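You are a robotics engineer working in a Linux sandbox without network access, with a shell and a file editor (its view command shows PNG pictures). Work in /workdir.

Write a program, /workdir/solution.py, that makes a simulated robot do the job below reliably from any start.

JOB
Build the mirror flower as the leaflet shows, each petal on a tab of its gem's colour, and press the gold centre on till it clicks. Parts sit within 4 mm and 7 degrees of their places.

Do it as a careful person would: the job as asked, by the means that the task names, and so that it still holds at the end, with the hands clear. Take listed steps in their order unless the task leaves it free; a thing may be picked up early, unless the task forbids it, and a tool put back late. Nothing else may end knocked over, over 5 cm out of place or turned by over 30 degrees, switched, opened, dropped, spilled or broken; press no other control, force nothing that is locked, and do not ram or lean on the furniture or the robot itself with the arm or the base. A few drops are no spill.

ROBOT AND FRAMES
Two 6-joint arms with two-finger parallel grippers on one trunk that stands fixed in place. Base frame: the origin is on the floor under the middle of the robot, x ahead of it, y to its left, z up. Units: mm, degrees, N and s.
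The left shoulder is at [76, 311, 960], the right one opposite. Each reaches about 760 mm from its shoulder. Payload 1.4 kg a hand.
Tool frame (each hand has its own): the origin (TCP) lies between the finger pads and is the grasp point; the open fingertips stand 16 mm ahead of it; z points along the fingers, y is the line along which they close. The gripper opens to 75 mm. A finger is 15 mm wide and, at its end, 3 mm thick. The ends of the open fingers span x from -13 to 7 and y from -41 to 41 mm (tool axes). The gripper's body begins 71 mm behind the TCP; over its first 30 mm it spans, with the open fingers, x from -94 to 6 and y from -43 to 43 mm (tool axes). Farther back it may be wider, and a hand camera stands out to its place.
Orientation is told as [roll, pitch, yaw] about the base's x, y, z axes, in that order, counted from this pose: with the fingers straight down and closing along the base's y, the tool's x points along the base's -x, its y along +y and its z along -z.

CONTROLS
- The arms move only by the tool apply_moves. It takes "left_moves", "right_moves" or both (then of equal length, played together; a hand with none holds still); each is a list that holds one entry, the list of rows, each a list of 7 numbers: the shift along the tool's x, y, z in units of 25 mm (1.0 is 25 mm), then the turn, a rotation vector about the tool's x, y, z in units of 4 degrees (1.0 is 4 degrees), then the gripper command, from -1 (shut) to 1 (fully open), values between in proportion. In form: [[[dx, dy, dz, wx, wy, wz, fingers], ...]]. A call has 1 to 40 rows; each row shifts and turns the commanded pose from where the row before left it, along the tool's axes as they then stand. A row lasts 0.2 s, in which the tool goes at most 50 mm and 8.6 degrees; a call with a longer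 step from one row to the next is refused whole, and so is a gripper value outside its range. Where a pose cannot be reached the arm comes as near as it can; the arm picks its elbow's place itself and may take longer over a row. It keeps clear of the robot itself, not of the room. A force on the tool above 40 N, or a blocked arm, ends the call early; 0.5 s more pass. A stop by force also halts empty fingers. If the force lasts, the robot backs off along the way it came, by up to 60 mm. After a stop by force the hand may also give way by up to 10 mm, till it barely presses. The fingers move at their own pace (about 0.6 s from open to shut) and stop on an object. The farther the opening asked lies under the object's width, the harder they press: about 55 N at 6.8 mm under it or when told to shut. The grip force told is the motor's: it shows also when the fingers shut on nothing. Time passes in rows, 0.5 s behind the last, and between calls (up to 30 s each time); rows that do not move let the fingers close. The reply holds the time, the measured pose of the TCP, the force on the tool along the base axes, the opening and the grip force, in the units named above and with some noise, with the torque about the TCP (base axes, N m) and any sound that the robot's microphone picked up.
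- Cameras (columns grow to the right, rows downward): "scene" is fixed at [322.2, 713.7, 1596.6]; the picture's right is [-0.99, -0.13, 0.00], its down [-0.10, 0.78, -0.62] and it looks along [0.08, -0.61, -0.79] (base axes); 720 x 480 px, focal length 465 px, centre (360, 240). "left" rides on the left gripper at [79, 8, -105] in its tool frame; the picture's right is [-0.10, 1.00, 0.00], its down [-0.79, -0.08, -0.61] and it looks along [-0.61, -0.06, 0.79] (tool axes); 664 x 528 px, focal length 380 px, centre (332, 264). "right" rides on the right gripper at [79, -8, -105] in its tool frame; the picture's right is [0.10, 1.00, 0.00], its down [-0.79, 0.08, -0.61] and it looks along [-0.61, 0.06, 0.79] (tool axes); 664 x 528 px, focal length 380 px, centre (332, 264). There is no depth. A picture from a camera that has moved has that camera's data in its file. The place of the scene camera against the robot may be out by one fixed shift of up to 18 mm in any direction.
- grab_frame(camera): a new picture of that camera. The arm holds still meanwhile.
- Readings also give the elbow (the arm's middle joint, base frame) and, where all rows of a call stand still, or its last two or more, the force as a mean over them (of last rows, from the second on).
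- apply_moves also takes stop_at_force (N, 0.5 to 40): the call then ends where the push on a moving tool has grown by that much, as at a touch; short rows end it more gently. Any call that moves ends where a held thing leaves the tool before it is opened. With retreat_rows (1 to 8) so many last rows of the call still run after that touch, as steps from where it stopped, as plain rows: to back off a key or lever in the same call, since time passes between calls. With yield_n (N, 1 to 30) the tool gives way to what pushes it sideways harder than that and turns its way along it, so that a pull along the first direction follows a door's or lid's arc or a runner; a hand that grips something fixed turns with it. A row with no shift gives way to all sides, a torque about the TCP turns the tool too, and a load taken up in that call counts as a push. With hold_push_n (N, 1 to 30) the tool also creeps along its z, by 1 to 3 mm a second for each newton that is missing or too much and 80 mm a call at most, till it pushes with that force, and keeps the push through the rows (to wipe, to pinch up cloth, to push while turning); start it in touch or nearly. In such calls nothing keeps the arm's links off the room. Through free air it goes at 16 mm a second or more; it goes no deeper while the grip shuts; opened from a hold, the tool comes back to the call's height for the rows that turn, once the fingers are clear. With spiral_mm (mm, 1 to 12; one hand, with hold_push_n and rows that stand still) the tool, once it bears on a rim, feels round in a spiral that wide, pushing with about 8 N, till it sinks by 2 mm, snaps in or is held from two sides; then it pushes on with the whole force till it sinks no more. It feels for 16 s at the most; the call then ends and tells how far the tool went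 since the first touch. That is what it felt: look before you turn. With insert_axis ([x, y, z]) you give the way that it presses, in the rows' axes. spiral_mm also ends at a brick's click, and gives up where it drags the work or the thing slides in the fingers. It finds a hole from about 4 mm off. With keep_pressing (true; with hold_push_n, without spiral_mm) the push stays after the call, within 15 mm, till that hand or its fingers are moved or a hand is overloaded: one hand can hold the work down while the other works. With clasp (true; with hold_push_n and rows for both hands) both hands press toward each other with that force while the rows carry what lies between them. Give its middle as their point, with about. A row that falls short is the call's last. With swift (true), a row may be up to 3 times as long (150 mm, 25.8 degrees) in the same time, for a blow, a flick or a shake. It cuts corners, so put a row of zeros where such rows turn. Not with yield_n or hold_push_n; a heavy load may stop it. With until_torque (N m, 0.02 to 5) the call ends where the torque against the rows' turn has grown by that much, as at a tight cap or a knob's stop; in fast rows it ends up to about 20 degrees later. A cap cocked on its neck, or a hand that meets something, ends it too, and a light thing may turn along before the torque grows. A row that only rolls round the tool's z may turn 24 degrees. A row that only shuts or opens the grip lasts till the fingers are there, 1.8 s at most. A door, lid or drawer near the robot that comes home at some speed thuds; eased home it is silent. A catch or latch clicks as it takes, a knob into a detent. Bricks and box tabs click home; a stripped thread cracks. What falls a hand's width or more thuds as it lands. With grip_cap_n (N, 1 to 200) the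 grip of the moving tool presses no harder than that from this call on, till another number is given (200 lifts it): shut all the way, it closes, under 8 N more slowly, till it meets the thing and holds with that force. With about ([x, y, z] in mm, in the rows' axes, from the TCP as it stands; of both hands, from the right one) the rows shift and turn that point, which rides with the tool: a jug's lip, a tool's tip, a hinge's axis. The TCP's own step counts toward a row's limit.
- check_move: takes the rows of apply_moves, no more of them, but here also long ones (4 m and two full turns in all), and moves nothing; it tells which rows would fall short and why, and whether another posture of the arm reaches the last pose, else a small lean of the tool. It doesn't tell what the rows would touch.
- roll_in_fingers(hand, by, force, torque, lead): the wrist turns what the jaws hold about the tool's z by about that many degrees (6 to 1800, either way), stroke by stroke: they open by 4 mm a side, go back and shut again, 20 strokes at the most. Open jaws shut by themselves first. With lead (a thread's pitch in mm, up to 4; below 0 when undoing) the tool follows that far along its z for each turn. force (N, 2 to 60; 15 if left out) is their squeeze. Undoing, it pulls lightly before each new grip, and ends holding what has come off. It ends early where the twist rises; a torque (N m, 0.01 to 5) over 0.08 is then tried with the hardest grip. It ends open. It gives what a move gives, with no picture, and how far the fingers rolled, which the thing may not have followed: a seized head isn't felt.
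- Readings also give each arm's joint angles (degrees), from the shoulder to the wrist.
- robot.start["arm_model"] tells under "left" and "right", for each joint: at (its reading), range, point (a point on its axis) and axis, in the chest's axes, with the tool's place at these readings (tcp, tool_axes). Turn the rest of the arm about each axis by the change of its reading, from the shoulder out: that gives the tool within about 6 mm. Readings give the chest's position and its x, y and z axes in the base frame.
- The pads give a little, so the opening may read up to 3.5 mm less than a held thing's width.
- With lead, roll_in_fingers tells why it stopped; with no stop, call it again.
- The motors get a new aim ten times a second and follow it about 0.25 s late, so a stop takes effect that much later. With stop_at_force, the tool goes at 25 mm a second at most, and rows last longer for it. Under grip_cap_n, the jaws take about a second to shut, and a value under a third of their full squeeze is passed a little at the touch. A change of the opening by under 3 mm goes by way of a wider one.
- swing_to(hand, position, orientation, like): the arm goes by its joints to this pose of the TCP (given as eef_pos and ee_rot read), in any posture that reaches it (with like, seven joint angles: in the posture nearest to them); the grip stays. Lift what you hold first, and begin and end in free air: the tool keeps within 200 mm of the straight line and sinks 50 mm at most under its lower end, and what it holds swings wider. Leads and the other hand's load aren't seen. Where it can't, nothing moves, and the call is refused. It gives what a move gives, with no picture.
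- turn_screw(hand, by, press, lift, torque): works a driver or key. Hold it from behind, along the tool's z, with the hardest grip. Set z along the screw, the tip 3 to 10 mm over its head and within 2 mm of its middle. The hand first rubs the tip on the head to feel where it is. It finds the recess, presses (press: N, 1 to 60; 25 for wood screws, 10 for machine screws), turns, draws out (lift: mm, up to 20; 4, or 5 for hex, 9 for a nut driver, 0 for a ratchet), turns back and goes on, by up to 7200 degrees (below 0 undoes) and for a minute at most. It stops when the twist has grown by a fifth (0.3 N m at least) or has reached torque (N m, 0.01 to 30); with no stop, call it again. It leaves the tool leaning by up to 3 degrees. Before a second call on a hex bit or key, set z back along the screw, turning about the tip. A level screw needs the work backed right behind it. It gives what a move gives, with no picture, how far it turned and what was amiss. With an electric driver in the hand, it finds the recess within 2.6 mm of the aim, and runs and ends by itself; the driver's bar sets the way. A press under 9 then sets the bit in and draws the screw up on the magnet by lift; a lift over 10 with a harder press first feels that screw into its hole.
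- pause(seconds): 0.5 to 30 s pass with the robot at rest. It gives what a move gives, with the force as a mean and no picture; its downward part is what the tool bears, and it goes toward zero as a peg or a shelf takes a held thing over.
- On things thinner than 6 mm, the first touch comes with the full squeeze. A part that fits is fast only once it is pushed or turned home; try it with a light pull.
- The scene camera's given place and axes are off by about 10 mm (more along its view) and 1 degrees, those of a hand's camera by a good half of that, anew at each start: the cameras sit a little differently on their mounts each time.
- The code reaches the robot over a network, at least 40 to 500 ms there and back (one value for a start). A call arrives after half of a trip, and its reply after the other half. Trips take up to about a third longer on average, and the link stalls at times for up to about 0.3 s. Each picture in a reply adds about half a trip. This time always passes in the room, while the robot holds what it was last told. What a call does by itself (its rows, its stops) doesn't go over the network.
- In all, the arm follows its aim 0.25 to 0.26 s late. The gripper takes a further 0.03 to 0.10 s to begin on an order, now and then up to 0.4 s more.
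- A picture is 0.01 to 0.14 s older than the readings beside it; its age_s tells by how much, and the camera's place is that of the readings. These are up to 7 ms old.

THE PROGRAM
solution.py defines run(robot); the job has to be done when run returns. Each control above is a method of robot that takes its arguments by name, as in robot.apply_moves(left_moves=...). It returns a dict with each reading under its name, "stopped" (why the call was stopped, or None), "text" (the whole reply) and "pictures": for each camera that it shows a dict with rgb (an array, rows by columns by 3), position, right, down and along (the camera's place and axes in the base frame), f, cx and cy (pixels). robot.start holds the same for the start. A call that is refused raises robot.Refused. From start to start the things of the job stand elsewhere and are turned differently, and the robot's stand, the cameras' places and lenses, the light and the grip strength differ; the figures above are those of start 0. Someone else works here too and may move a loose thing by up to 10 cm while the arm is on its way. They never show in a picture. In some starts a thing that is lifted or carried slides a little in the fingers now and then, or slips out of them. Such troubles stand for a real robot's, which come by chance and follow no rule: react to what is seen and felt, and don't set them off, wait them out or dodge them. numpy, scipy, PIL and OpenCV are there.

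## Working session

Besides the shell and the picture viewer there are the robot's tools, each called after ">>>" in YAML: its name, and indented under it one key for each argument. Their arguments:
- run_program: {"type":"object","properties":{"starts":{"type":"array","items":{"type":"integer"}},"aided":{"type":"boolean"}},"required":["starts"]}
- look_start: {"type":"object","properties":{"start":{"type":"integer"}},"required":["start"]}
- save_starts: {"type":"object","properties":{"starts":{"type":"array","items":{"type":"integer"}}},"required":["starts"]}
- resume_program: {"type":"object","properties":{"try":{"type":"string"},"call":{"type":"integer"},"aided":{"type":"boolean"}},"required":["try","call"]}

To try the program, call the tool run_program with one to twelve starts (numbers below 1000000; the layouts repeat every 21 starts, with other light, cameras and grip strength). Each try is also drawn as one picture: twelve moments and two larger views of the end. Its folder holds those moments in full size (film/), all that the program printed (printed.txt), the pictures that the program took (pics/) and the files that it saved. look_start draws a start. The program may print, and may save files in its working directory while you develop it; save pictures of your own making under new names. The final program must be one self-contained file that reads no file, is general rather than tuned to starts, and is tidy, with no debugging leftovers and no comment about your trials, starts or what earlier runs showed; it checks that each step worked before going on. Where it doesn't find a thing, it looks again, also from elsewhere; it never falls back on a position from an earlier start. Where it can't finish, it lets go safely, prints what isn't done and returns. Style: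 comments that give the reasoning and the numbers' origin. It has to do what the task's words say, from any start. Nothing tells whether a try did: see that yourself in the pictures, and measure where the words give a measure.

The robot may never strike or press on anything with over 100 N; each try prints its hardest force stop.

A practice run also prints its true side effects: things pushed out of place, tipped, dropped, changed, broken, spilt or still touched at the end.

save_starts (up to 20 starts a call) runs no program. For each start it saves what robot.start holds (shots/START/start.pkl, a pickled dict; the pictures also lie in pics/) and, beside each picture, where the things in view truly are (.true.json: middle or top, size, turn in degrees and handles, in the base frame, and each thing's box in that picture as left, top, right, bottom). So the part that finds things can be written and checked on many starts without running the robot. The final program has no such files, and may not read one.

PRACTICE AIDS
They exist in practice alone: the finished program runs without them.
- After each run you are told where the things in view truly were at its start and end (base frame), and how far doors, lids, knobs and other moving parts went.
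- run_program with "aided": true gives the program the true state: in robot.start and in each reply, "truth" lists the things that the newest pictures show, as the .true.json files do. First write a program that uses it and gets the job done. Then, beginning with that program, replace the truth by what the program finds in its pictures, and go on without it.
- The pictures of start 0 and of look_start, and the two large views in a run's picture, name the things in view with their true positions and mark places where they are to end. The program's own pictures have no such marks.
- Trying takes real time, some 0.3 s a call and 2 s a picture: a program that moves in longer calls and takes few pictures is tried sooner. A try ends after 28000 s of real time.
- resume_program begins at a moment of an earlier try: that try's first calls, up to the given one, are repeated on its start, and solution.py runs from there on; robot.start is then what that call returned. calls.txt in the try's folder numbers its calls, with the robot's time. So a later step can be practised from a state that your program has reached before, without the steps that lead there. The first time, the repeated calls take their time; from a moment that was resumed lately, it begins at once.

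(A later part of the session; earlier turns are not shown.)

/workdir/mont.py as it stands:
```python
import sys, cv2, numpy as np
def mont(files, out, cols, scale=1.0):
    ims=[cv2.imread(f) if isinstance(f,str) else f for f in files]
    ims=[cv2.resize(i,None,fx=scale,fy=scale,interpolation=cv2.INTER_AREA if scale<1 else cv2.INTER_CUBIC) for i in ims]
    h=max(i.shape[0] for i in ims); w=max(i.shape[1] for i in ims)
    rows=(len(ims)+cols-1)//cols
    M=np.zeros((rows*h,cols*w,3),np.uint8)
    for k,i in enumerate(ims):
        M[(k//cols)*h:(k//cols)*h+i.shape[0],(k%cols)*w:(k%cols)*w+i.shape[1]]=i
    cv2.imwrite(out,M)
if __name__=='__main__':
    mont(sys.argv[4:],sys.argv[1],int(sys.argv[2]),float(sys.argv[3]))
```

View /workdir/v.png

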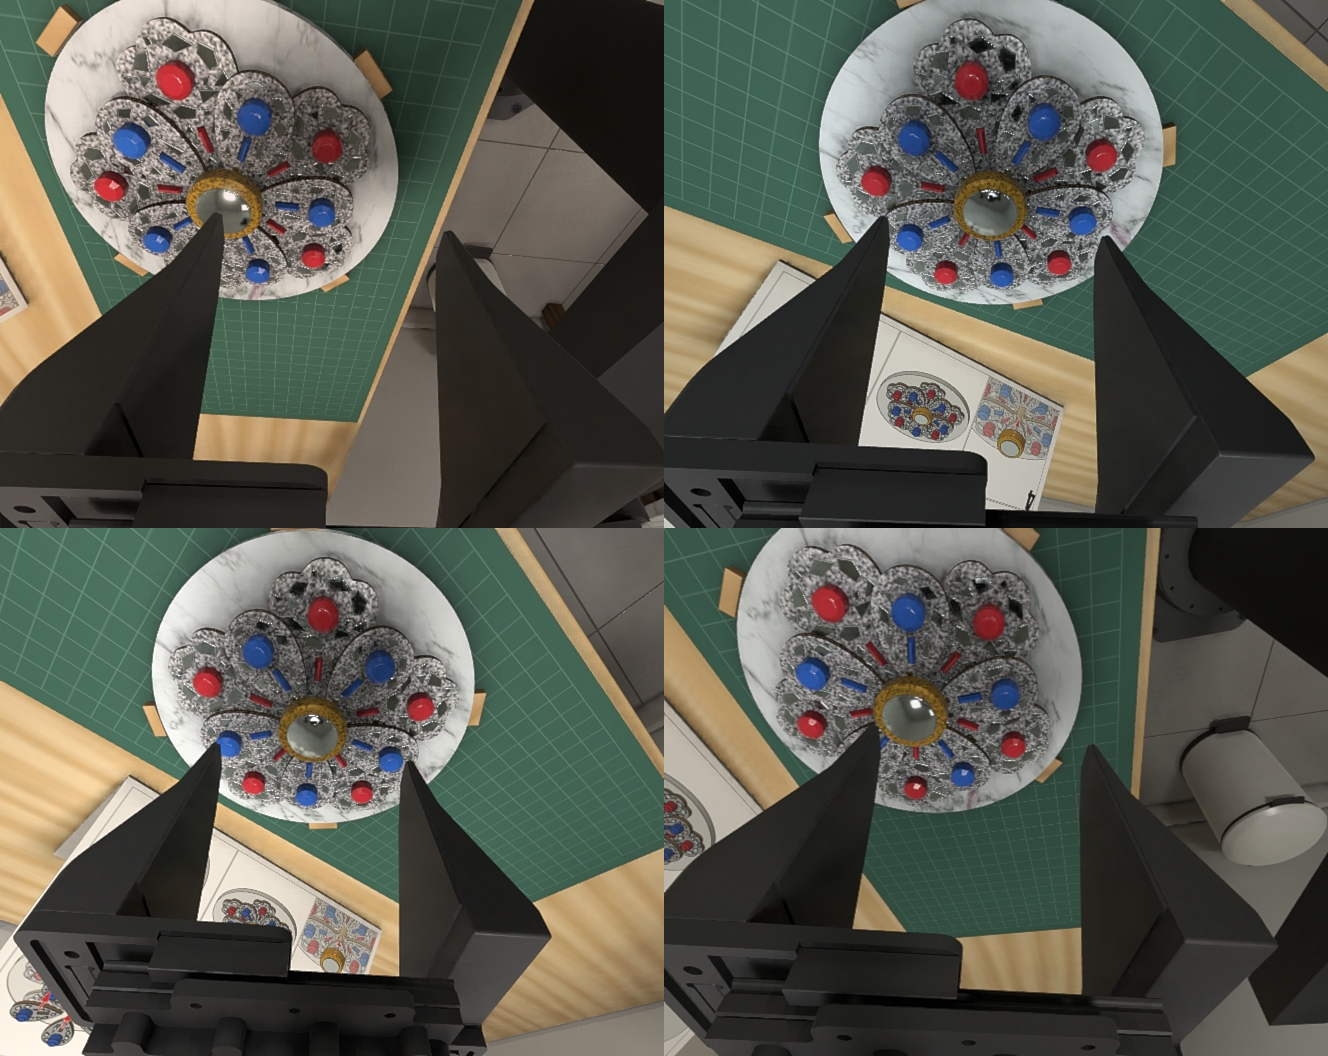

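```bash
cd /workdir; python3 -c "
from mont import mont
fs=['runs/033_start213/pics/316_right.png','runs/033_start213/pics/318_right.png','runs/033_start220/pics/393_right.png','runs/033_start220/pics/395_right.png']
mont(fs,'v.png',2,1)
"; for s in 211 214 221; do echo == $s; cat runs/033_start$s/printed.txt; done
```

```text
== 211
Trouble: the fingers missed a large petal
The flower is built.
== 214
Trouble: the right arm fell short: no reach
The flower is built.
== 221
Trouble: a large petal has turned too far in the fingers
The flower is built.
```

View /workdir/v.png

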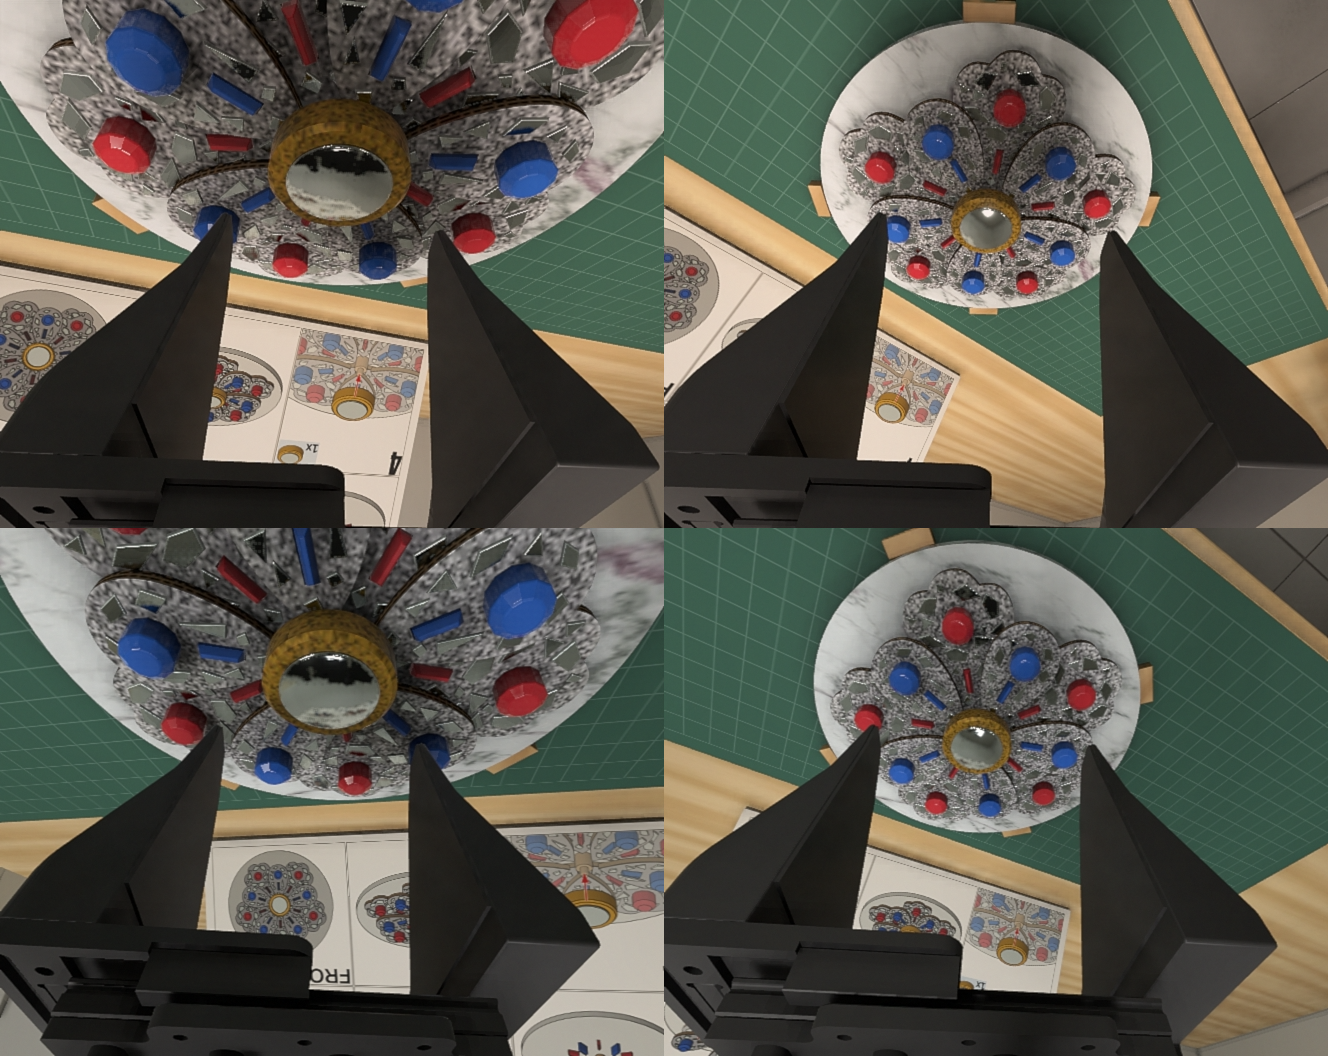

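>>> run_program:
  starts: [222,223,224,225,226,227,228,229,230,231,232,233]

```text
start 222: the program ran to its end; ended at 704 s after 288 calls; force stops 0; side effects: none; picture: runs/034_start222/film.png
truly, at the start (base frame, mm): large flower petal middle [427.0, 414.0, 754.0], turned -162.0 degrees; large flower petal middle [381.0, 233.0, 758.0], turned -90.0 degrees; large flower petal middle [369.0, 144.0, 758.0], turned 90.0 degrees; large flower petal middle [614.0, 299.0, 758.0], turned 147.0 degrees; large flower petal middle [506.0, 156.0, 758.0], turned -162.0 degrees; small flower petal middle [365.0, -241.0, 758.0], turned -86.0 degrees; small flower petal middle [390.0, -326.0, 758.0], turned 85.0 degrees; small flower petal middle [360.0, -400.0, 758.0], turned 98.0 degrees; small flower petal middle [540.0, -249.0, 758.0], turned 96.0 degrees; small flower petal middle [587.0, -425.0, 758.0], turned -131.0 degrees; gold flower centre middle [482.0, -431.0, 755.0], turned 167.0 degrees; marble disc middle [467.0, -50.0, 765.0], turned -90.0 degrees; green project board middle [455.0, -50.0, 748.0], turned -90.0 degrees
truly, at the end (base frame, mm): large flower petal middle [412.0, -10.0, 768.0], turned 53.0 degrees; large flower petal middle [530.0, -51.0, 768.0], turned -91.0 degrees; large flower petal middle [411.0, -88.0, 768.0], turned 124.0 degrees; large flower petal middle [485.0, 12.0, 768.0], turned -18.0 degrees; small flower petal middle [409.0, -50.0, 775.0], turned 90.0 degrees; small flower petal middle [447.0, -102.0, 775.0], turned 161.0 degrees
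The flower is built.

start 223: the program ran to its end; ended at 866 s after 331 calls; force stops 0; side effects: none; picture: runs/034_start223/film.png
truly, at the start (base frame, mm): large flower petal middle [348.0, 388.0, 756.0], turned -147.0 degrees; large flower petal middle [381.0, 233.0, 758.0], turned -90.0 degrees; large flower petal middle [369.0, 144.0, 758.0], turned 90.0 degrees; large flower petal middle [543.0, 358.0, 758.0], turned -157.0 degrees; large flower petal middle [538.0, 191.0, 758.0], turned -179.0 degrees; small flower petal middle [324.0, -337.0, 758.0], turned 74.0 degrees; small flower petal middle [437.0, -400.0, 758.0], turned -166.0 degrees; small flower petal middle [631.0, -421.0, 756.0], turned 67.0 degrees; small flower petal middle [492.0, -248.0, 758.0], turned -175.0 degrees; small flower petal middle [350.0, -464.0, 758.0], turned 8.0 degrees; gold flower centre middle [593.0, -310.0, 755.0], turned 64.0 degrees
truly, at the end (base frame, mm): large flower petal middle [413.0, -12.0, 768.0], turned 54.0 degrees; large flower petal middle [487.0, 11.0, 768.0], turned -19.0 degrees; large flower petal middle [486.0, -114.0, 768.0], turned -162.0 degrees; large flower petal middle [412.0, -89.0, 768.0], turned 124.0 degrees; large flower petal middle [531.0, -52.0, 768.0], turned -90.0 degrees; small flower petal middle [449.0, 2.0, 775.0], turned 18.0 degrees; small flower petal middle [510.0, -84.0, 775.0], turned -128.0 degrees; small flower petal middle [511.0, -19.0, 775.0], turned -53.0 degrees; small flower petal middle [448.0, -103.0, 775.0], turned 161.0 degrees; small flower petal middle [411.0, -50.0, 775.0], turned 89.0 degrees; gold flower centre middle [466.0, -51.0, 780.0], turned 67.0 degrees
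The flower is built.

start 224: the program ran to its end; ended at 1080 s after 408 calls; force stops 0; side effects: none; picture: runs/034_start224/film.png
truly, at the start (base frame, mm): large flower petal middle [526.0, 382.0, 756.0], turned 127.0 degrees; large flower petal middle [515.0, 253.0, 758.0], turned 7.0 degrees; large flower petal middle [519.0, 144.0, 758.0], turned 90.0 degrees; large flower petal middle [716.0, 321.0, 758.0], turned -102.0 degrees; large flower petal middle [668.0, 156.0, 758.0], turned 50.0 degrees; small flower petal middle [548.0, -244.0, 758.0], turned -100.0 degrees; small flower petal middle [540.0, -326.0, 758.0], turned 85.0 degrees; small flower petal middle [689.0, -449.0, 758.0], turned -149.0 degrees; small flower petal middle [576.0, -448.0, 758.0], turned 6.0 degrees; small flower petal middle [741.0, -330.0, 758.0], turned -101.0 degrees; gold flower centre middle [472.0, -491.0, 751.0], turned -146.0 degrees
truly, at the end (base frame, mm): large flower petal middle [564.0, -86.0, 768.0], turned 125.0 degrees; large flower petal middle [638.0, 15.0, 768.0], turned -19.0 degrees; large flower petal middle [638.0, -110.0, 768.0], turned -161.0 degrees; large flower petal middle [683.0, -47.0, 768.0], turned -89.0 degrees; large flower petal middle [564.0, -9.0, 768.0], turned 54.0 degrees; small flower petal middle [662.0, -15.0, 775.0], turned -54.0 degrees; small flower petal middle [562.0, -47.0, 775.0], turned 89.0 degrees; small flower petal middle [662.0, -80.0, 775.0], turned -125.0 degrees; small flower petal middle [600.0, 5.0, 775.0], turned 17.0 degrees; small flower petal middle [600.0, -100.0, 775.0], turned 162.0 degrees; gold flower centre middle [617.0, -47.0, 780.0], turned -24.0 degrees
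Trouble: the large petal in the fingers doesn't show clearly
The flower is built.

start 225: the program ran to its end; ended at 962 s after 347 calls; force stops 0; side effects: none; picture: runs/034_start225/film.png
truly, at the start (base frame, mm): large flower petal middle [485.0, 293.0, 758.0], turned 4.0 degrees; large flower petal middle [381.0, 183.0, 758.0], turned -90.0 degrees; large flower petal middle [369.0, 94.0, 758.0], turned 90.0 degrees; large flower petal middle [618.0, 301.0, 758.0], turned 116.0 degrees; large flower petal middle [531.0, 150.0, 758.0], turned -124.0 degrees; small flower petal middle [495.0, -331.0, 758.0], turned 3.0 degrees; small flower petal middle [379.0, -417.0, 758.0], turned -127.0 degrees; small flower petal middle [388.0, -527.0, 757.0], turned 157.0 degrees; small flower petal middle [623.0, -477.0, 758.0], turned 123.0 degrees; small flower petal middle [645.0, -370.0, 754.0], turned 129.0 degrees; gold flower centre middle [322.0, -312.0, 755.0], turned 28.0 degrees
truly, at the end (base frame, mm): large flower petal middle [485.0, -37.0, 768.0], turned -17.0 degrees; large flower petal middle [531.0, -100.0, 768.0], turned -89.0 degrees; large flower petal middle [485.0, -162.0, 768.0], turned -162.0 degrees; large flower petal middle [411.0, -139.0, 768.0], turned 126.0 degrees; large flower petal middle [412.0, -61.0, 768.0], turned 54.0 degrees; small flower petal middle [509.0, -68.0, 775.0], turned -54.0 degrees; small flower petal middle [409.0, -100.0, 775.0], turned 90.0 degrees; small flower petal middle [448.0, -47.0, 775.0], turned 18.0 degrees; small flower petal middle [510.0, -133.0, 775.0], turned -126.0 degrees; small flower petal middle [448.0, -153.0, 775.0], turned 162.0 degrees; gold flower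 centre middle [465.0, -100.0, 780.0], turned 26.0 degrees
The flower is built.

start 226: the program ran to its end; ended at 870 s after 343 calls; force stops 0; side effects: none; picture: runs/034_start226/film.png
truly, at the start (base frame, mm): large flower petal middle [406.0, 391.0, 756.0], turned -10.0 degrees; large flower petal middle [381.0, 233.0, 758.0], turned -90.0 degrees; large flower petal middle [369.0, 144.0, 758.0], turned 90.0 degrees; large flower petal middle [581.0, 358.0, 758.0], turned 17.0 degrees; large flower petal middle [507.0, 153.0, 758.0], turned -170.0 degrees; small flower petal middle [614.0, -373.0, 758.0], turned -163.0 degrees; small flower petal middle [350.0, -354.0, 758.0], turned 128.0 degrees; small flower petal middle [492.0, -429.0, 758.0], turned 176.0 degrees; small flower petal middle [540.0, -249.0, 758.0], turned 96.0 degrees; small flower petal middle [413.0, -246.0, 758.0], turned 11.0 degrees; gold flower centre middle [602.0, -485.0, 752.0], turned -17.0 degrees; marble disc middle [467.0, -50.0, 765.0], turned -90.0 degrees; green project board middle [455.0, -50.0, 748.0], turned -90.0 degrees
truly, at the end (base frame, mm): large flower petal middle [484.0, -112.0, 768.0], turned -163.0 degrees; large flower petal middle [530.0, -50.0, 768.0], turned -91.0 degrees; large flower petal middle [411.0, -88.0, 768.0], turned 125.0 degrees; small flower petal middle [510.0, -17.0, 775.0], turned -55.0 degrees; small flower petal middle [447.0, -102.0, 775.0], turned 161.0 degrees; small flower petal middle [509.0, -82.0, 775.0], turned -127.0 degrees
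The flower is built.

start 227: the program ran to its end; ended at 712 s after 286 calls; force stops 0; side effects: none; picture: runs/034_start227/film.png
truly, at the start (base frame, mm): large flower petal middle [329.0, 372.0, 758.0], turned 90.0 degrees; large flower petal middle [331.0, 283.0, 758.0], turned -90.0 degrees; large flower petal middle [319.0, 194.0, 758.0], turned 90.0 degrees; large flower petal middle [460.0, 439.0, 755.0], turned -68.0 degrees; large flower petal middle [538.0, 224.0, 758.0], turned -3.0 degrees; small flower petal middle [329.0, -286.0, 758.0], turned 90.0 degrees; small flower petal middle [551.0, -395.0, 758.0], turned -9.0 degrees; small flower petal middle [356.0, -367.0, 758.0], turned -87.0 degrees; small flower petal middle [418.0, -194.0, 758.0], turned 149.0 degrees; small flower petal middle [500.0, -291.0, 758.0], turned 105.0 degrees; gold flower centre middle [480.0, -368.0, 755.0], turned -90.0 degrees; marble disc middle [417.0, 0.0, 765.0], turned -90.0 degrees; green project board middle [405.0, 0.0, 748.0], turned -90.0 degrees; flower leaflet middle [730.0, 75.0, 873.0], turned -84.0 degrees
truly, at the end (base frame, mm): large flower petal middle [438.0, 61.0, 768.0], turned -19.0 degrees; large flower petal middle [364.0, -39.0, 768.0], turned 126.0 degrees; large flower petal middle [364.0, 38.0, 768.0], turned 54.0 degrees; large flower petal middle [437.0, -63.0, 768.0], turned -163.0 degrees; large flower petal middle [483.0, -1.0, 768.0], turned -91.0 degrees; small flower petal middle [400.0, 52.0, 775.0], turned 17.0 degrees; small flower petal middle [462.0, 32.0, 775.0], turned -54.0 degrees; small flower petal middle [362.0, 0.0, 775.0], turned 89.0 degrees; small flower petal middle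 [399.0, -54.0, 775.0], turned 162.0 degrees
The flower is built.

start 228: the program ran to its end; ended at 773 s after 316 calls; force stops 0; side effects: none; picture: runs/034_start228/film.png
truly, at the start (base frame, mm): large flower petal middle [352.0, 456.0, 750.0], turned 142.0 degrees; large flower petal middle [337.0, 271.0, 758.0], turned 50.0 degrees; large flower petal middle [369.0, 144.0, 758.0], turned 90.0 degrees; large flower petal middle [506.0, 355.0, 758.0], turned -134.0 degrees; large flower petal middle [536.0, 172.0, 758.0], turned -96.0 degrees; small flower petal middle [415.0, -234.0, 758.0], turned 108.0 degrees; small flower petal middle [390.0, -326.0, 758.0], turned 85.0 degrees; small flower petal middle [636.0, -341.0, 755.0], turned 139.0 degrees; small flower petal middle [584.0, -451.0, 758.0], turned 22.0 degrees; small flower petal middle [515.0, -333.0, 758.0], turned -90.0 degrees; gold flower centre middle [465.0, -489.0, 752.0], turned 172.0 degrees
truly, at the end (base frame, mm): large flower petal middle [414.0, -11.0, 768.0], turned 54.0 degrees; large flower petal middle [487.0, 13.0, 768.0], turned -18.0 degrees; large flower petal middle [487.0, -112.0, 768.0], turned -163.0 degrees; large flower petal middle [413.0, -88.0, 768.0], turned 125.0 degrees; large flower petal middle [533.0, -49.0, 768.0], turned -90.0 degrees; small flower petal middle [450.0, -102.0, 775.0], turned 163.0 degrees; small flower petal middle [450.0, 3.0, 775.0], turned 18.0 degrees; small flower petal middle [512.0, -81.0, 775.0], turned -125.0 degrees; small flower petal middle [412.0, -49.0, 775.0], turned 91.0 degrees; small flower petal middle [512.0, -17.0, 775.0], turned -54.0 degrees; gold flower centre middle [467.0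, -49.0, 780.0], turned -128.0 degrees
The flower is built.

start 229: the program ran to its end; ended at 748 s after 299 calls; force stops 0; side effects: none; picture: runs/034_start229/film.png
truly, at the start (base frame, mm): large flower petal middle [379.0, 372.0, 758.0], turned 90.0 degrees; large flower petal middle [358.0, 260.0, 758.0], turned 145.0 degrees; large flower petal middle [500.0, 484.0, 750.0], turned 90.0 degrees; large flower petal middle [604.0, 362.0, 758.0], turned 6.0 degrees; large flower petal middle [554.0, 220.0, 758.0], turned 151.0 degrees; small flower petal middle [365.0, -191.0, 758.0], turned -86.0 degrees; small flower petal middle [390.0, -276.0, 758.0], turned 85.0 degrees; small flower petal middle [639.0, -368.0, 755.0], turned 80.0 degrees; small flower petal middle [423.0, -374.0, 758.0], turned -176.0 degrees; small flower petal middle [515.0, -283.0, 758.0], turned -90.0 degrees; gold flower centre middle [534.0, -439.0, 752.0], turned -17.0 degrees; marble disc middle [467.0, 0.0, 765.0], turned -90.0 degrees; green project board middle [455.0, 0.0, 748.0], turned -90.0 degrees
truly, at the end (base frame, mm): large flower petal middle [486.0, 62.0, 768.0], turned -18.0 degrees; large flower petal middle [412.0, -38.0, 768.0], turned 124.0 degrees; large flower petal middle [413.0, 39.0, 768.0], turned 53.0 degrees; large flower petal middle [531.0, -1.0, 768.0], turned -90.0 degrees; large flower petal middle [485.0, -63.0, 768.0], turned -163.0 degrees; small flower petal middle [410.0, 0.0, 775.0], turned 90.0 degrees; small flower petal middle [449.0, 52.0, 775.0], turned 18.0 degrees; small flower petal middle [510.0, 31.0, 775.0], turned -55.0 degrees; small flower petal middle [447.0, -53.0, 775.0], turned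 161.0 degrees; small flower petal middle [510.0, -34.0, 775.0], turned -126.0 degrees; gold flower centre middle [465.0, 0.0, 780.0], turned 44.0 degrees
The flower is built.

start 230: the program ran to its end; ended at 740 s after 272 calls; force stops 0; side effects: none; picture: runs/034_start230/film.png
truly, at the start (base frame, mm): large flower petal middle [329.0, 374.0, 758.0], turned -161.0 degrees; large flower petal middle [381.0, 233.0, 758.0], turned -90.0 degrees; large flower petal middle [369.0, 144.0, 758.0], turned 90.0 degrees; large flower petal middle [547.0, 356.0, 758.0], turned 19.0 degrees; large flower petal middle [567.0, 179.0, 758.0], turned -69.0 degrees; small flower petal middle [365.0, -241.0, 758.0], turned -86.0 degrees; small flower petal middle [332.0, -339.0, 758.0], turned 109.0 degrees; small flower petal middle [430.0, -470.0, 758.0], turned 45.0 degrees; small flower petal middle [552.0, -261.0, 758.0], turned 81.0 degrees; small flower petal middle [515.0, -333.0, 758.0], turned -90.0 degrees; gold flower centre middle [583.0, -422.0, 755.0], turned -152.0 degrees; marble disc middle [467.0, -50.0, 765.0], turned -90.0 degrees; green project board middle [455.0, -50.0, 748.0], turned -90.0 degrees; flower leaflet middle [769.0, -100.0, 873.0], turned -98.0 degrees
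truly, at the end (base frame, mm): large flower petal middle [415.0, -12.0, 768.0], turned 53.0 degrees; large flower petal middle [414.0, -89.0, 768.0], turned 125.0 degrees; large flower petal middle [487.0, -115.0, 768.0], turned -163.0 degrees; large flower petal middle [489.0, 10.0, 768.0], turned -18.0 degrees; large flower petal middle [533.0, -53.0, 768.0], turned -92.0 degrees; small flower petal middle [512.0, -85.0, 775.0], turned -127.0 degrees; small flower petal middle [449.0, -104.0, 775.0], turned 161.0 degrees; small flower petal middle [452.0, 1.0, 775.0], turned 17.0 degrees; small flower petal middle [412.0, -51.0, 775.0], turned 89.0 degrees; small flower petal middle [514.0, -20.0, 775.0], turned -55.0 degrees; gold flower centre middle [468.0, -52.0, 780.0], turned -152.0 degrees
The flower is built.

start 231: the program ran to its end; ended at 848 s after 314 calls; force stops 0; side effects: none; picture: runs/034_start231/film.png
truly, at the start (base frame, mm): large flower petal middle [502.0, 441.0, 755.0], turned -79.0 degrees; large flower petal middle [380.0, 283.0, 758.0], turned -90.0 degrees; large flower petal middle [369.0, 194.0, 758.0], turned 90.0 degrees; large flower petal middle [341.0, 447.0, 754.0], turned 93.0 degrees; large flower petal middle [562.0, 205.0, 758.0], turned -16.0 degrees; small flower petal middle [329.0, -187.0, 758.0], turned 98.0 degrees; small flower petal middle [436.0, -193.0, 758.0], turned -31.0 degrees; small flower petal middle [408.0, -383.0, 758.0], turned -45.0 degrees; small flower petal middle [306.0, -313.0, 758.0], turned -23.0 degrees; small flower petal middle [617.0, -384.0, 758.0], turned 42.0 degrees; gold flower centre middle [565.0, -245.0, 755.0], turned -50.0 degrees; marble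 disc middle [467.0, 0.0, 765.0], turned -90.0 degrees; green project board middle [455.0, 0.0, 748.0], turned -90.0 degrees
truly, at the end (base frame, mm): large flower petal middle [486.0, -63.0, 768.0], turned -163.0 degrees; large flower petal middle [413.0, -38.0, 768.0], turned 126.0 degrees; large flower petal middle [413.0, 39.0, 768.0], turned 53.0 degrees; large flower petal middle [487.0, 63.0, 768.0], turned -18.0 degrees; large flower petal middle [532.0, -1.0, 768.0], turned -91.0 degrees; small flower petal middle [411.0, 1.0, 775.0], turned 90.0 degrees; small flower petal middle [511.0, -33.0, 775.0], turned -126.0 degrees; small flower petal middle [448.0, -52.0, 775.0], turned 161.0 degrees; small flower petal middle [511.0, 32.0, 775.0], turned -55.0 degrees; small flower petal middle [450.0, 53.0, 775.0], turned 17.0 degrees; gold flower centre middle [466.0, 0.0, 780.0], turned -20.0 degrees
The flower is built.

start 232: the program ran to its end; ended at 785 s after 320 calls; force stops 0; side effects: none; picture: runs/034_start232/film.png
truly, at the start (base frame, mm): large flower petal middle [353.0, 466.0, 759.0], turned 1.0 degrees; large flower petal middle [381.0, 333.0, 758.0], turned -90.0 degrees; large flower petal middle [369.0, 244.0, 758.0], turned 90.0 degrees; large flower petal middle [510.0, 465.0, 758.0], turned 122.0 degrees; large flower petal middle [515.0, 348.0, 758.0], turned 88.0 degrees; small flower petal middle [365.0, -141.0, 758.0], turned -86.0 degrees; small flower petal middle [413.0, -276.0, 758.0], turned -1.0 degrees; small flower petal middle [323.0, -358.0, 758.0], turned 9.0 degrees; small flower petal middle [524.0, -226.0, 758.0], turned -8.0 degrees; small flower petal middle [634.0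, -263.0, 756.0], turned -147.0 degrees; gold flower centre middle [318.0, -236.0, 755.0], turned 80.0 degrees; marble disc middle [467.0, 50.0, 765.0], turned -90.0 degrees; green project board middle [455.0, 50.0, 748.0], turned -90.0 degrees
truly, at the end (base frame, mm): large flower petal middle [484.0, 113.0, 768.0], turned -17.0 degrees; large flower petal middle [530.0, 50.0, 768.0], turned -90.0 degrees; large flower petal middle [411.0, 12.0, 768.0], turned 126.0 degrees; large flower petal middle [485.0, -12.0, 768.0], turned -162.0 degrees; large flower petal middle [411.0, 89.0, 768.0], turned 54.0 degrees; small flower petal middle [510.0, 82.0, 775.0], turned -54.0 degrees; small flower petal middle [448.0, 103.0, 775.0], turned 19.0 degrees; small flower petal middle [410.0, 50.0, 775.0], turned 91.0 degrees; small flower petal middle [447.0, -3.0, 775.0], turned 161.0 degrees; small flower petal middle [510.0, 18.0, 775.0], turned -125.0 degrees; gold flower centre middle [465.0, 50.0, 780.0], turned 20.0 degrees
The flower is built.

start 233: the program ran to its end; ended at 853 s after 330 calls; force stops 0; side effects: none; picture: runs/034_start233/film.png
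truly, at the start (base frame, mm): large flower petal middle [393.0, 391.0, 756.0], turned 5.0 degrees; large flower petal middle [379.0, 262.0, 758.0], turned -67.0 degrees; large flower petal middle [369.0, 144.0, 758.0], turned 90.0 degrees; large flower petal middle [621.0, 303.0, 758.0], turned 12.0 degrees; large flower petal middle [554.0, 165.0, 758.0], turned 94.0 degrees; small flower petal middle [509.0, -260.0, 758.0], turned -122.0 degrees; small flower petal middle [636.0, -432.0, 755.0], turned 51.0 degrees; small flower petal middle [340.0, -443.0, 758.0], turned -142.0 degrees; small flower petal middle [457.0, -387.0, 758.0], turned -26.0 degrees; small flower petal middle [643.0, -321.0, 755.0], turned 95.0 degrees; gold flower centre middle [514.0, -490.0, 752.0], turned 65.0 degrees
truly, at the end (base frame, mm): large flower petal middle [485.0, 13.0, 768.0], turned -18.0 degrees; large flower petal middle [411.0, -88.0, 768.0], turned 126.0 degrees; large flower petal middle [484.0, -112.0, 768.0], turned -163.0 degrees; large flower petal middle [530.0, -50.0, 768.0], turned -90.0 degrees; large flower petal middle [412.0, -11.0, 768.0], turned 54.0 degrees; small flower petal middle [509.0, -82.0, 775.0], turned -125.0 degrees; small flower petal middle [509.0, -17.0, 775.0], turned -53.0 degrees; small flower petal middle [447.0, -102.0, 775.0], turned 163.0 degrees; small flower petal middle [410.0, -49.0, 775.0], turned 89.0 degrees; small flower petal middle [448.0, 3.0, 775.0], turned 18.0 degrees; gold flower centre middle [465.0, -50.0, 780.0], turned -55.0 degrees
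The flower is built.
```

```bash
cd /workdir; python3 -c "
from mont import mont
import glob
fs=[]
for s in (222,226,227):
    f=sorted(glob.glob(f'runs/034_start{s}/pics/*_right.png')+glob.glob(f'runs/034_start{s}/pics/*_left.png'), key=lambda p:p.split('/')[-1])[-2:]
    fs+=f; print(f)
mont(fs,'v.png',2,1)
"; tail -15 runs/034_start222/calls.txt | cut -c1-220; for d in runs/033_start* runs/034_start*; do echo $d $(grep -ci click $d/calls.txt) $(grep -ci thud $d/calls.txt); done; grep -n -i "click\|snap" solution.py
```

```text
['runs/034_start222/pics/327_right.png', 'runs/034_start222/pics/329_right.png']
['runs/034_start226/pics/386_right.png', 'runs/034_start226/pics/388_right.png']
['runs/034_start227/pics/326_right.png', 'runs/034_start227/pics/328_right.png']
274 673.0 s grab_frame
275 675.4 s apply_moves
276 676.8 s apply_moves
277 678.2 s apply_moves
278 678.3 s grab_frame
279 683.5 s apply_moves
280 684.3 s apply_moves
281 685.7 s apply_moves
282 687.7 s apply_moves
283 688.5 s swing_to
284 689.5 s apply_moves
285 689.6 s grab_frame
286 696.5 s apply_moves
287 696.6 s grab_frame
288 704.2 s apply_moves
runs/033_start210 0 0
runs/033_start211 0 0
runs/033_start212 0 0
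runs/033_start213 0 0
runs/033_start214 0 0
runs/033_start215 0 0
runs/033_start216 0 0
runs/033_start217 0 0
runs/033_start218 0 0
runs/033_start219 0 0
runs/033_start220 0 0
runs/033_start221 0 0
runs/034_start222 0 0
runs/034_start223 0 0
runs/034_start224 0 0
runs/034_start225 0 0
runs/034_start226 0 0
runs/034_start227 0 0
runs/034_start228 0 0
runs/034_start229 0 0
runs/034_start230 0 0
runs/034_start231 0 0
runs/034_start232 0 0
runs/034_start233 0 0
2:ones on the blue tabs, then the gold centre, pressed on till it snaps.
489:        self.snapped = False             # whether a catch was heard to take
514:        self.snapped |= any(line.startswith("heard") and ("snap" in line or "click" in line)
867:        self.fastened = False   # a picture can't tell whether the centre has snapped on
1347:            arm.aperture, arm.snapped = OPENING[kind], False
1437:            if arm.miss(entry, hole)[5] >= 3.5 or arm.snapped:
1443:        """Unless it has snapped on already, push the centre straight down till it does: harder
1448:            if not arm.snapped:
1450:        if not arm.snapped:
1451:            raise Trouble("the centre didn't snap on")
1480:        if self.held and self.held.kind == "gold" and arm.snapped:
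```

View /workdir/v.png

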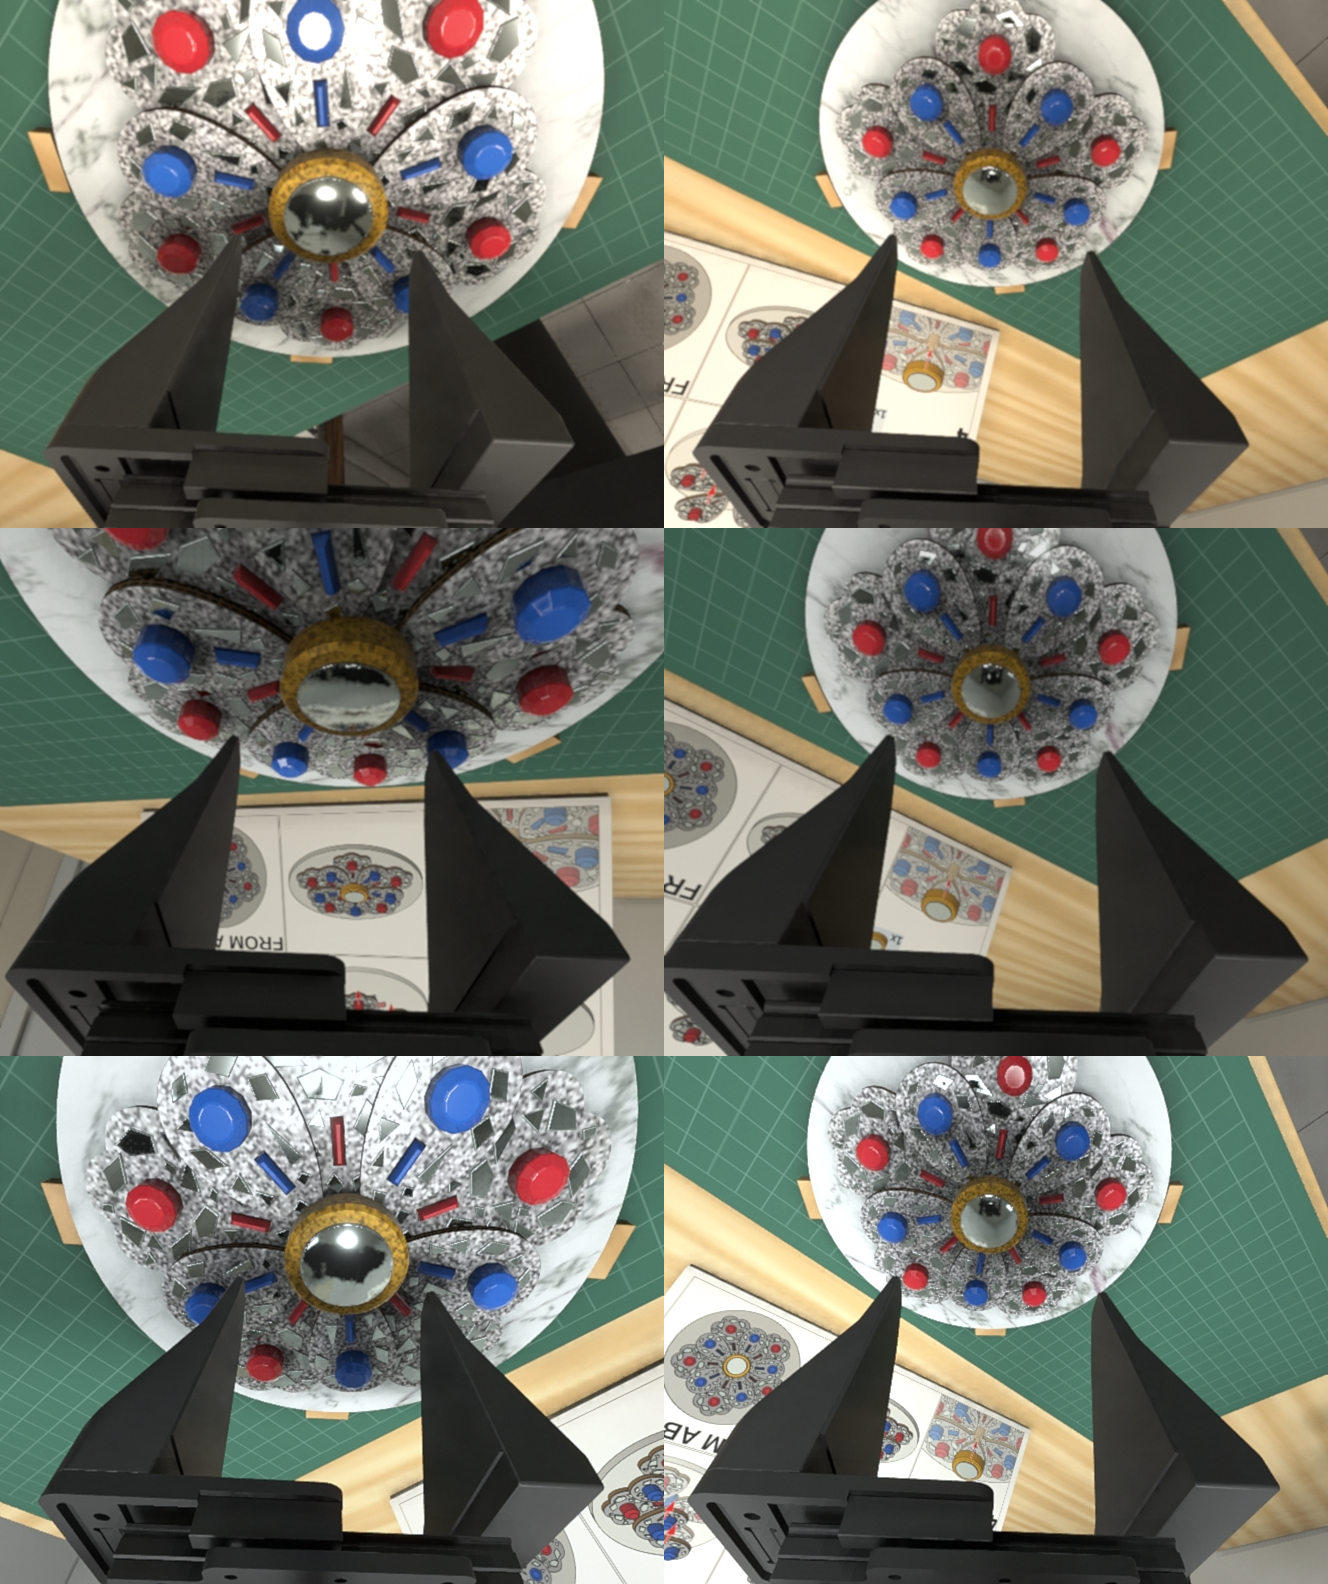

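```bash
cd /workdir; sed -n 1325,1556p solution.py; echo ----; grep -n -i -E "open\(|pickle|imwrite|\bstart [0-9]|trial|earlier run|truth|debug|TODO" solution.py
```

```text
    def sight(self, goal):
        """The tool pose that would put the held part at its goal on the disc. Part and disc come
        from one picture, so the arm's errors drop out."""
        picture = self.arm.look()
        self.find_held(picture)
        fit = self.bench.find_disc(picture, self.arm.camera())
        if not is_found(fit):
            raise Trouble("the tabs don't show clearly")
        self.calibration.learn(self.arm, fit)
        return self.arm.camera() @ fit.pose @ goal @ inv(self.held.pose)

    # ---- handling ----

    def grips(self, kind):
        """The opening reads up to 3.5 mm under the width of what is held."""
        return abs(self.arm.opening - KNOB_WIDTH[kind]) < 6

    def pick(self, carry):
        """Grip a part by its knob; False if it no longer lies where the plan has it."""
        arm, (kind, lying) = carry.arm, carry.part

        def hover():
            arm.aperture, arm.snapped = OPENING[kind], False
            self.travel(shift(z=40) @ lying @ carry.grasp)

        def among(parts):
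            """Within 14 mm and degrees it is the same part, and the planned grip still does."""
            return [part for part in parts if part.kind == kind
                    and abs(apart(lying, part.pose, KNOB[kind])).max() < 14]

        hover()
        near = among(self.look())
        if not near:   # it has been moved, or this view is too flat
            self.planner.failed.append(arm.tool())
            near = among(self.look_at(knob(carry.part), 50, 120, 0, 25))
            if not near:
                self.bench.forget(carry.part)
                return False
            hover()
        goal = near[0].pose @ carry.grasp
        if room(arm.solve(goal)) < 1:
            return False
        arm.move(shift(z=16) @ goal, pace=12)
        arm.settle(shift(z=16) @ goal, PAD, np.diag(1 / OVER), tries=3)
        # A petal's plate stops the soft arm at the right height.
        arm.move(shift(z=0 if kind == "gold" else -1.5) @ goal, pace=8)
        arm.settle(goal, PAD, np.diag(1 / BESIDE), tries=3)
        held = inv(arm.tool()) @ near[0].pose
        arm.grip(0)
        self.bench.forget(near[0])
        if not self.grips(kind):
            arm.grip(OPENING[kind])
            raise Trouble(f"the fingers missed a {NAME[kind]}")
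        # The closing fingers centre the knob.
        self.held = Part(kind, shift(y=-put(held, KNOB[kind])[1]) @ held)
        arm.move(shift(z=50) @ arm.tool(), pace=20)
        return True

    def let_go(self):
        # The robot won't keep a command that is 3 degrees off the tool when the fingers let go.
        self.arm.relax()
        self.arm.grip(KNOB_WIDTH[self.held.kind] + 15)
        self.held = None

    def set_down(self, spot):
        """Lay the held part on the mat."""
        arm, (kind, held) = self.arm, self.held
        tool = spot @ laying(kind, inv(held))
        self.travel(shift(z=15) @ tool)
        arm.move(shift(z=-2) @ tool, pace=8)
        self.let_go()
        self.bench.loose.append(Part(kind, spot))
        arm.move(shift(z=42) @ arm.tool(), pace=20)

    def poise(self, goal):
        """Hold the part's hole 4 mm over its post, on the arc on which the shoulder will lower it.
        Returns the tool's pose where the two meet."""
        arm, kind = self.arm, self.held.kind
        # A petal that bears on its tab's roof pushes the soft wrist outward, so aim a little short.
        outward = (arm.tool()[:3, 3] - shoulder(arm.side))[:2]
        short = .5 * (kind != "gold") * outward / np.linalg.norm(outward)
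        for look in range(5):
            entry = shift(*-short, POST[kind] - SEAT[kind]) @ self.sight(goal)
            if room(arm.solve(entry)) <= 0 or 180 - slope(entry) > STEEPEST + TIP_FIRST + 5:
                raise Trouble(f"a {NAME[kind]} has turned too far in the fingers")
            hole = put(self.held.pose, HOLE[kind])
            dip = arm.dip(hole)
            poised = arm.tool(arm.solve(entry) + SHOULDER_DIP * 4 / dip[2])
            # To be too high or too low along that arc hardly matters.
            weights = np.diag(1 / FINE)
            weights[3:5, 5] = -dip[:2] / dip[2] / FINE[3:5]
            miss = arm.miss(poised, hole)
            if abs(weights @ miss).max() < 1.3 + .15 * look:   # each nudge has its own scatter
                break
            if abs(miss).max() > 4.5:
                arm.move(poised, pace=8)
            arm.settle(poised, hole, weights, tries=4)
            if abs(arm.miss(poised, hole)).max() > 20:
                raise Trouble(f"something keeps a {NAME[kind]} from its post")
        return entry

    def thread(self, goal):
        """Lower the held part's hole over its post."""
        arm, kind = self.arm, self.held.kind
        post = POST[kind] - SEAT[kind]
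        self.travel(shift(z=post + 14) @ self.disc() @ goal @ inv(self.held.pose))
        for _ in range(3):
            entry, hole = self.poise(goal), put(self.held.pose, HOLE[kind])
            # The soft arm turns the 6 mm too many into a push of a newton or two.
            arm.sink(entry, hole, post + 6)
            if arm.miss(entry, hole)[5] < 3.5:   # so little, if it sits on top of its post
                arm.relax()   # it may still slip on, and a pull on the centre would lift the disc
            if arm.miss(entry, hole)[5] >= 3.5 or arm.snapped:
                return
            arm.move(shift(z=14) @ entry, pace=8)
        raise Trouble(f"a {NAME[kind]} won't go over its post")

    def press(self):
        """Unless it has snapped on already, push the centre straight down till it does: harder
        each time, but well short of the 40 N at which the robot stops."""
        arm = self.arm
        down = (arm.tool()[:3, :3].T @ (0, 0, -1)).tolist()
        for push, wiggle in (12, {}), (18, {}), (26, {}), (26, {"spiral_mm": 2}):
            if not arm.snapped:
                arm.play([arm.command] * 12, hold_push_n=push, insert_axis=down, **wiggle)
        if not arm.snapped:
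            raise Trouble("the centre didn't snap on")
        self.bench.fastened = True

    def carry(self, carry):
        """Bring one part to a spot on the mat, or to its seat and see that it sits there."""
        self.use(carry.arm)
        if not self.pick(carry):
            return
        if carry.seat is None:
            return self.set_down(self.disc() @ carry.goal)
        self.find_held(self.arm.look(), known=False)
        self.thread(carry.goal)
        if carry.part.kind == "gold":
            self.press()
            self.let_go()
            self.arm.rise(40)
        else:
            self.let_go()
            self.arm.move(shift(z=45) @ self.arm.tool(), pace=20)
        self.look()
        for twisted in 0, 40:
            if carry.seat not in self.bench.filled:
                self.look_back(twisted)
        if carry.seat not in self.bench.filled:
            raise Trouble(f"a {NAME[carry.part.kind]} isn't seen in its seat")

    def get_clear(self):
        """Rise from wherever a step went wrong, and lay down what is still held."""
        arm = self.arm
        if self.held and self.held.kind == "gold" and arm.snapped:
            self.bench.fastened = True
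            self.let_go()
        arm.rise(np.clip(self.disc()[2, 3] + TRAVEL - arm.tool()[2, 3], 0, 60))
        if self.held and self.grips(self.held.kind):
            spots = self.planner.spots(self.held.kind)
            tools = spots @ laying(self.held.kind, inv(self.held.pose))
            way = np.linalg.norm((tools - arm.tool())[:, :3, 3], axis=1)
            self.set_down(spots[np.argmin(self.planner.strain(arm, self.held.kind, tools)
                                          + way / 500)])
        self.held = None

    def insist(self, step, *arguments, tries=4):
        """Take a step, and after a trouble get clear and take it again."""
        for attempt in range(tries):
            try:
                if attempt:
                    self.get_clear()
                return step(*arguments)
            except Trouble as trouble:
                print("Trouble:", trouble)
        raise Trouble(f"{tries} troubles in a row")

    def advance(self, kind):
        """Carry one part. The flower is inspected after a trouble, which may have upset it, and
        before the next layer covers this one."""
        self.search(kind)
        if self.bench.free_seats(kind) and not self.bench.fastened:
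            carry = self.planner.next_carry(kind)
            if not carry:
                for part in list(self.bench.loose):   # a far view may have misled
                    if part.kind == kind or self.bench.fallen(part):
                        self.use(self.arms[int(knob(part)[1] < 0)])
                        self.look_at(knob(part), 60, 140, 0, 25)
                raise Trouble(f"no {NAME[kind]} is found that can be brought to a free seat")
            try:
                self.carry(carry)
            except Trouble as trouble:
                print("Trouble:", trouble)
                self.planner.failed.append(self.arm.tool())
                self.insist(self.get_clear)
                self.look_back()
                return self.inspect()
        if not self.bench.free_seats(kind):
            self.inspect()

    def leave(self):
        """End with open, empty hands, clear of the flower."""
        if self.held:
            self.get_clear()
        self.use(None)

    def work(self):
        for arm in self.arms:
            self.arm = arm
            self.insist(arm.swing, self.parked(arm))
        for arm in self.arms[::-1]:
            self.insist(self.calibrate, arm, tries=2)
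            self.insist(self.survey, arm, *SURVEY[0])
        for _ in range(CARRIES):
            kind = next(kind for kind in NAME if self.bench.free_seats(kind))
            self.insist(self.advance, kind, tries=3)
            if self.bench.fastened:   # it locks the petals in, and nothing may be pulled at now
                return
        raise Trouble(f"{CARRIES} carries weren't enough")


def run(robot):
    job = Job(robot)
    for step in job.work, lambda: job.insist(job.leave):
        try:
            step()
        except Exception as reason:   # whatever ends the work, the hands still have to get clear
            print("Gave up:", reason)
    missing = [f"{len(seats)} x {NAME[kind]}" for kind in NAME
               if (seats := job.bench.free_seats(kind))]
    print("Not seen in place: " + ", ".join(missing) if missing else "The flower is built.")
----
```

```bash
cd /workdir; grep -n "missed a\|missed {\|turned too far\|show clearly\|fell short\|slipped\|lost" solution.py; for s in 033_start211 033_start214 033_start221 034_start224; do echo $s; ls runs/$s/pics/*.png | wc -l; done
```

```text
503:            raise Trouble(f"the {self.name} arm fell short: {self.reply['stopped'] or 'no reach'}")
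708:        it is. Also takes the camera's white balance. False if the fingers don't show clearly."""
1311:            raise Trouble(f"a {NAME[kind]} has slipped out of the fingers")
1321:            raise Trouble(f"the {NAME[kind]} in the fingers doesn't show clearly")
1332:            raise Trouble("the tabs don't show clearly")
1377:            raise Trouble(f"the fingers missed a {NAME[kind]}")
1409:                raise Trouble(f"a {NAME[kind]} has turned too far in the fingers")
033_start211
92
033_start214
88
033_start221
96
034_start224
102
```

```bash
cd /workdir; python3 -c "
from mont import mont
import glob, cv2
for run,out in (('033_start211','v1.png'),('033_start221','v2.png'),('034_start224','v3.png')):
    fs=sorted(glob.glob(f'runs/{run}/pics/*.png'))
    fs=[f for f in fs if 'scene' not in f][:63]
    ims=[]
    for f in fs:
        i=cv2.resize(cv2.imread(f),None,fx=.33,fy=.33,interpolation=cv2.INTER_AREA)
        cv2.putText(i,f.split('/')[-1][:5],(3,168),0,.5,(0,255,255),1)
        ims.append(i)
    mont(ims,out,9,1)
"
```

```text
(no output)
```

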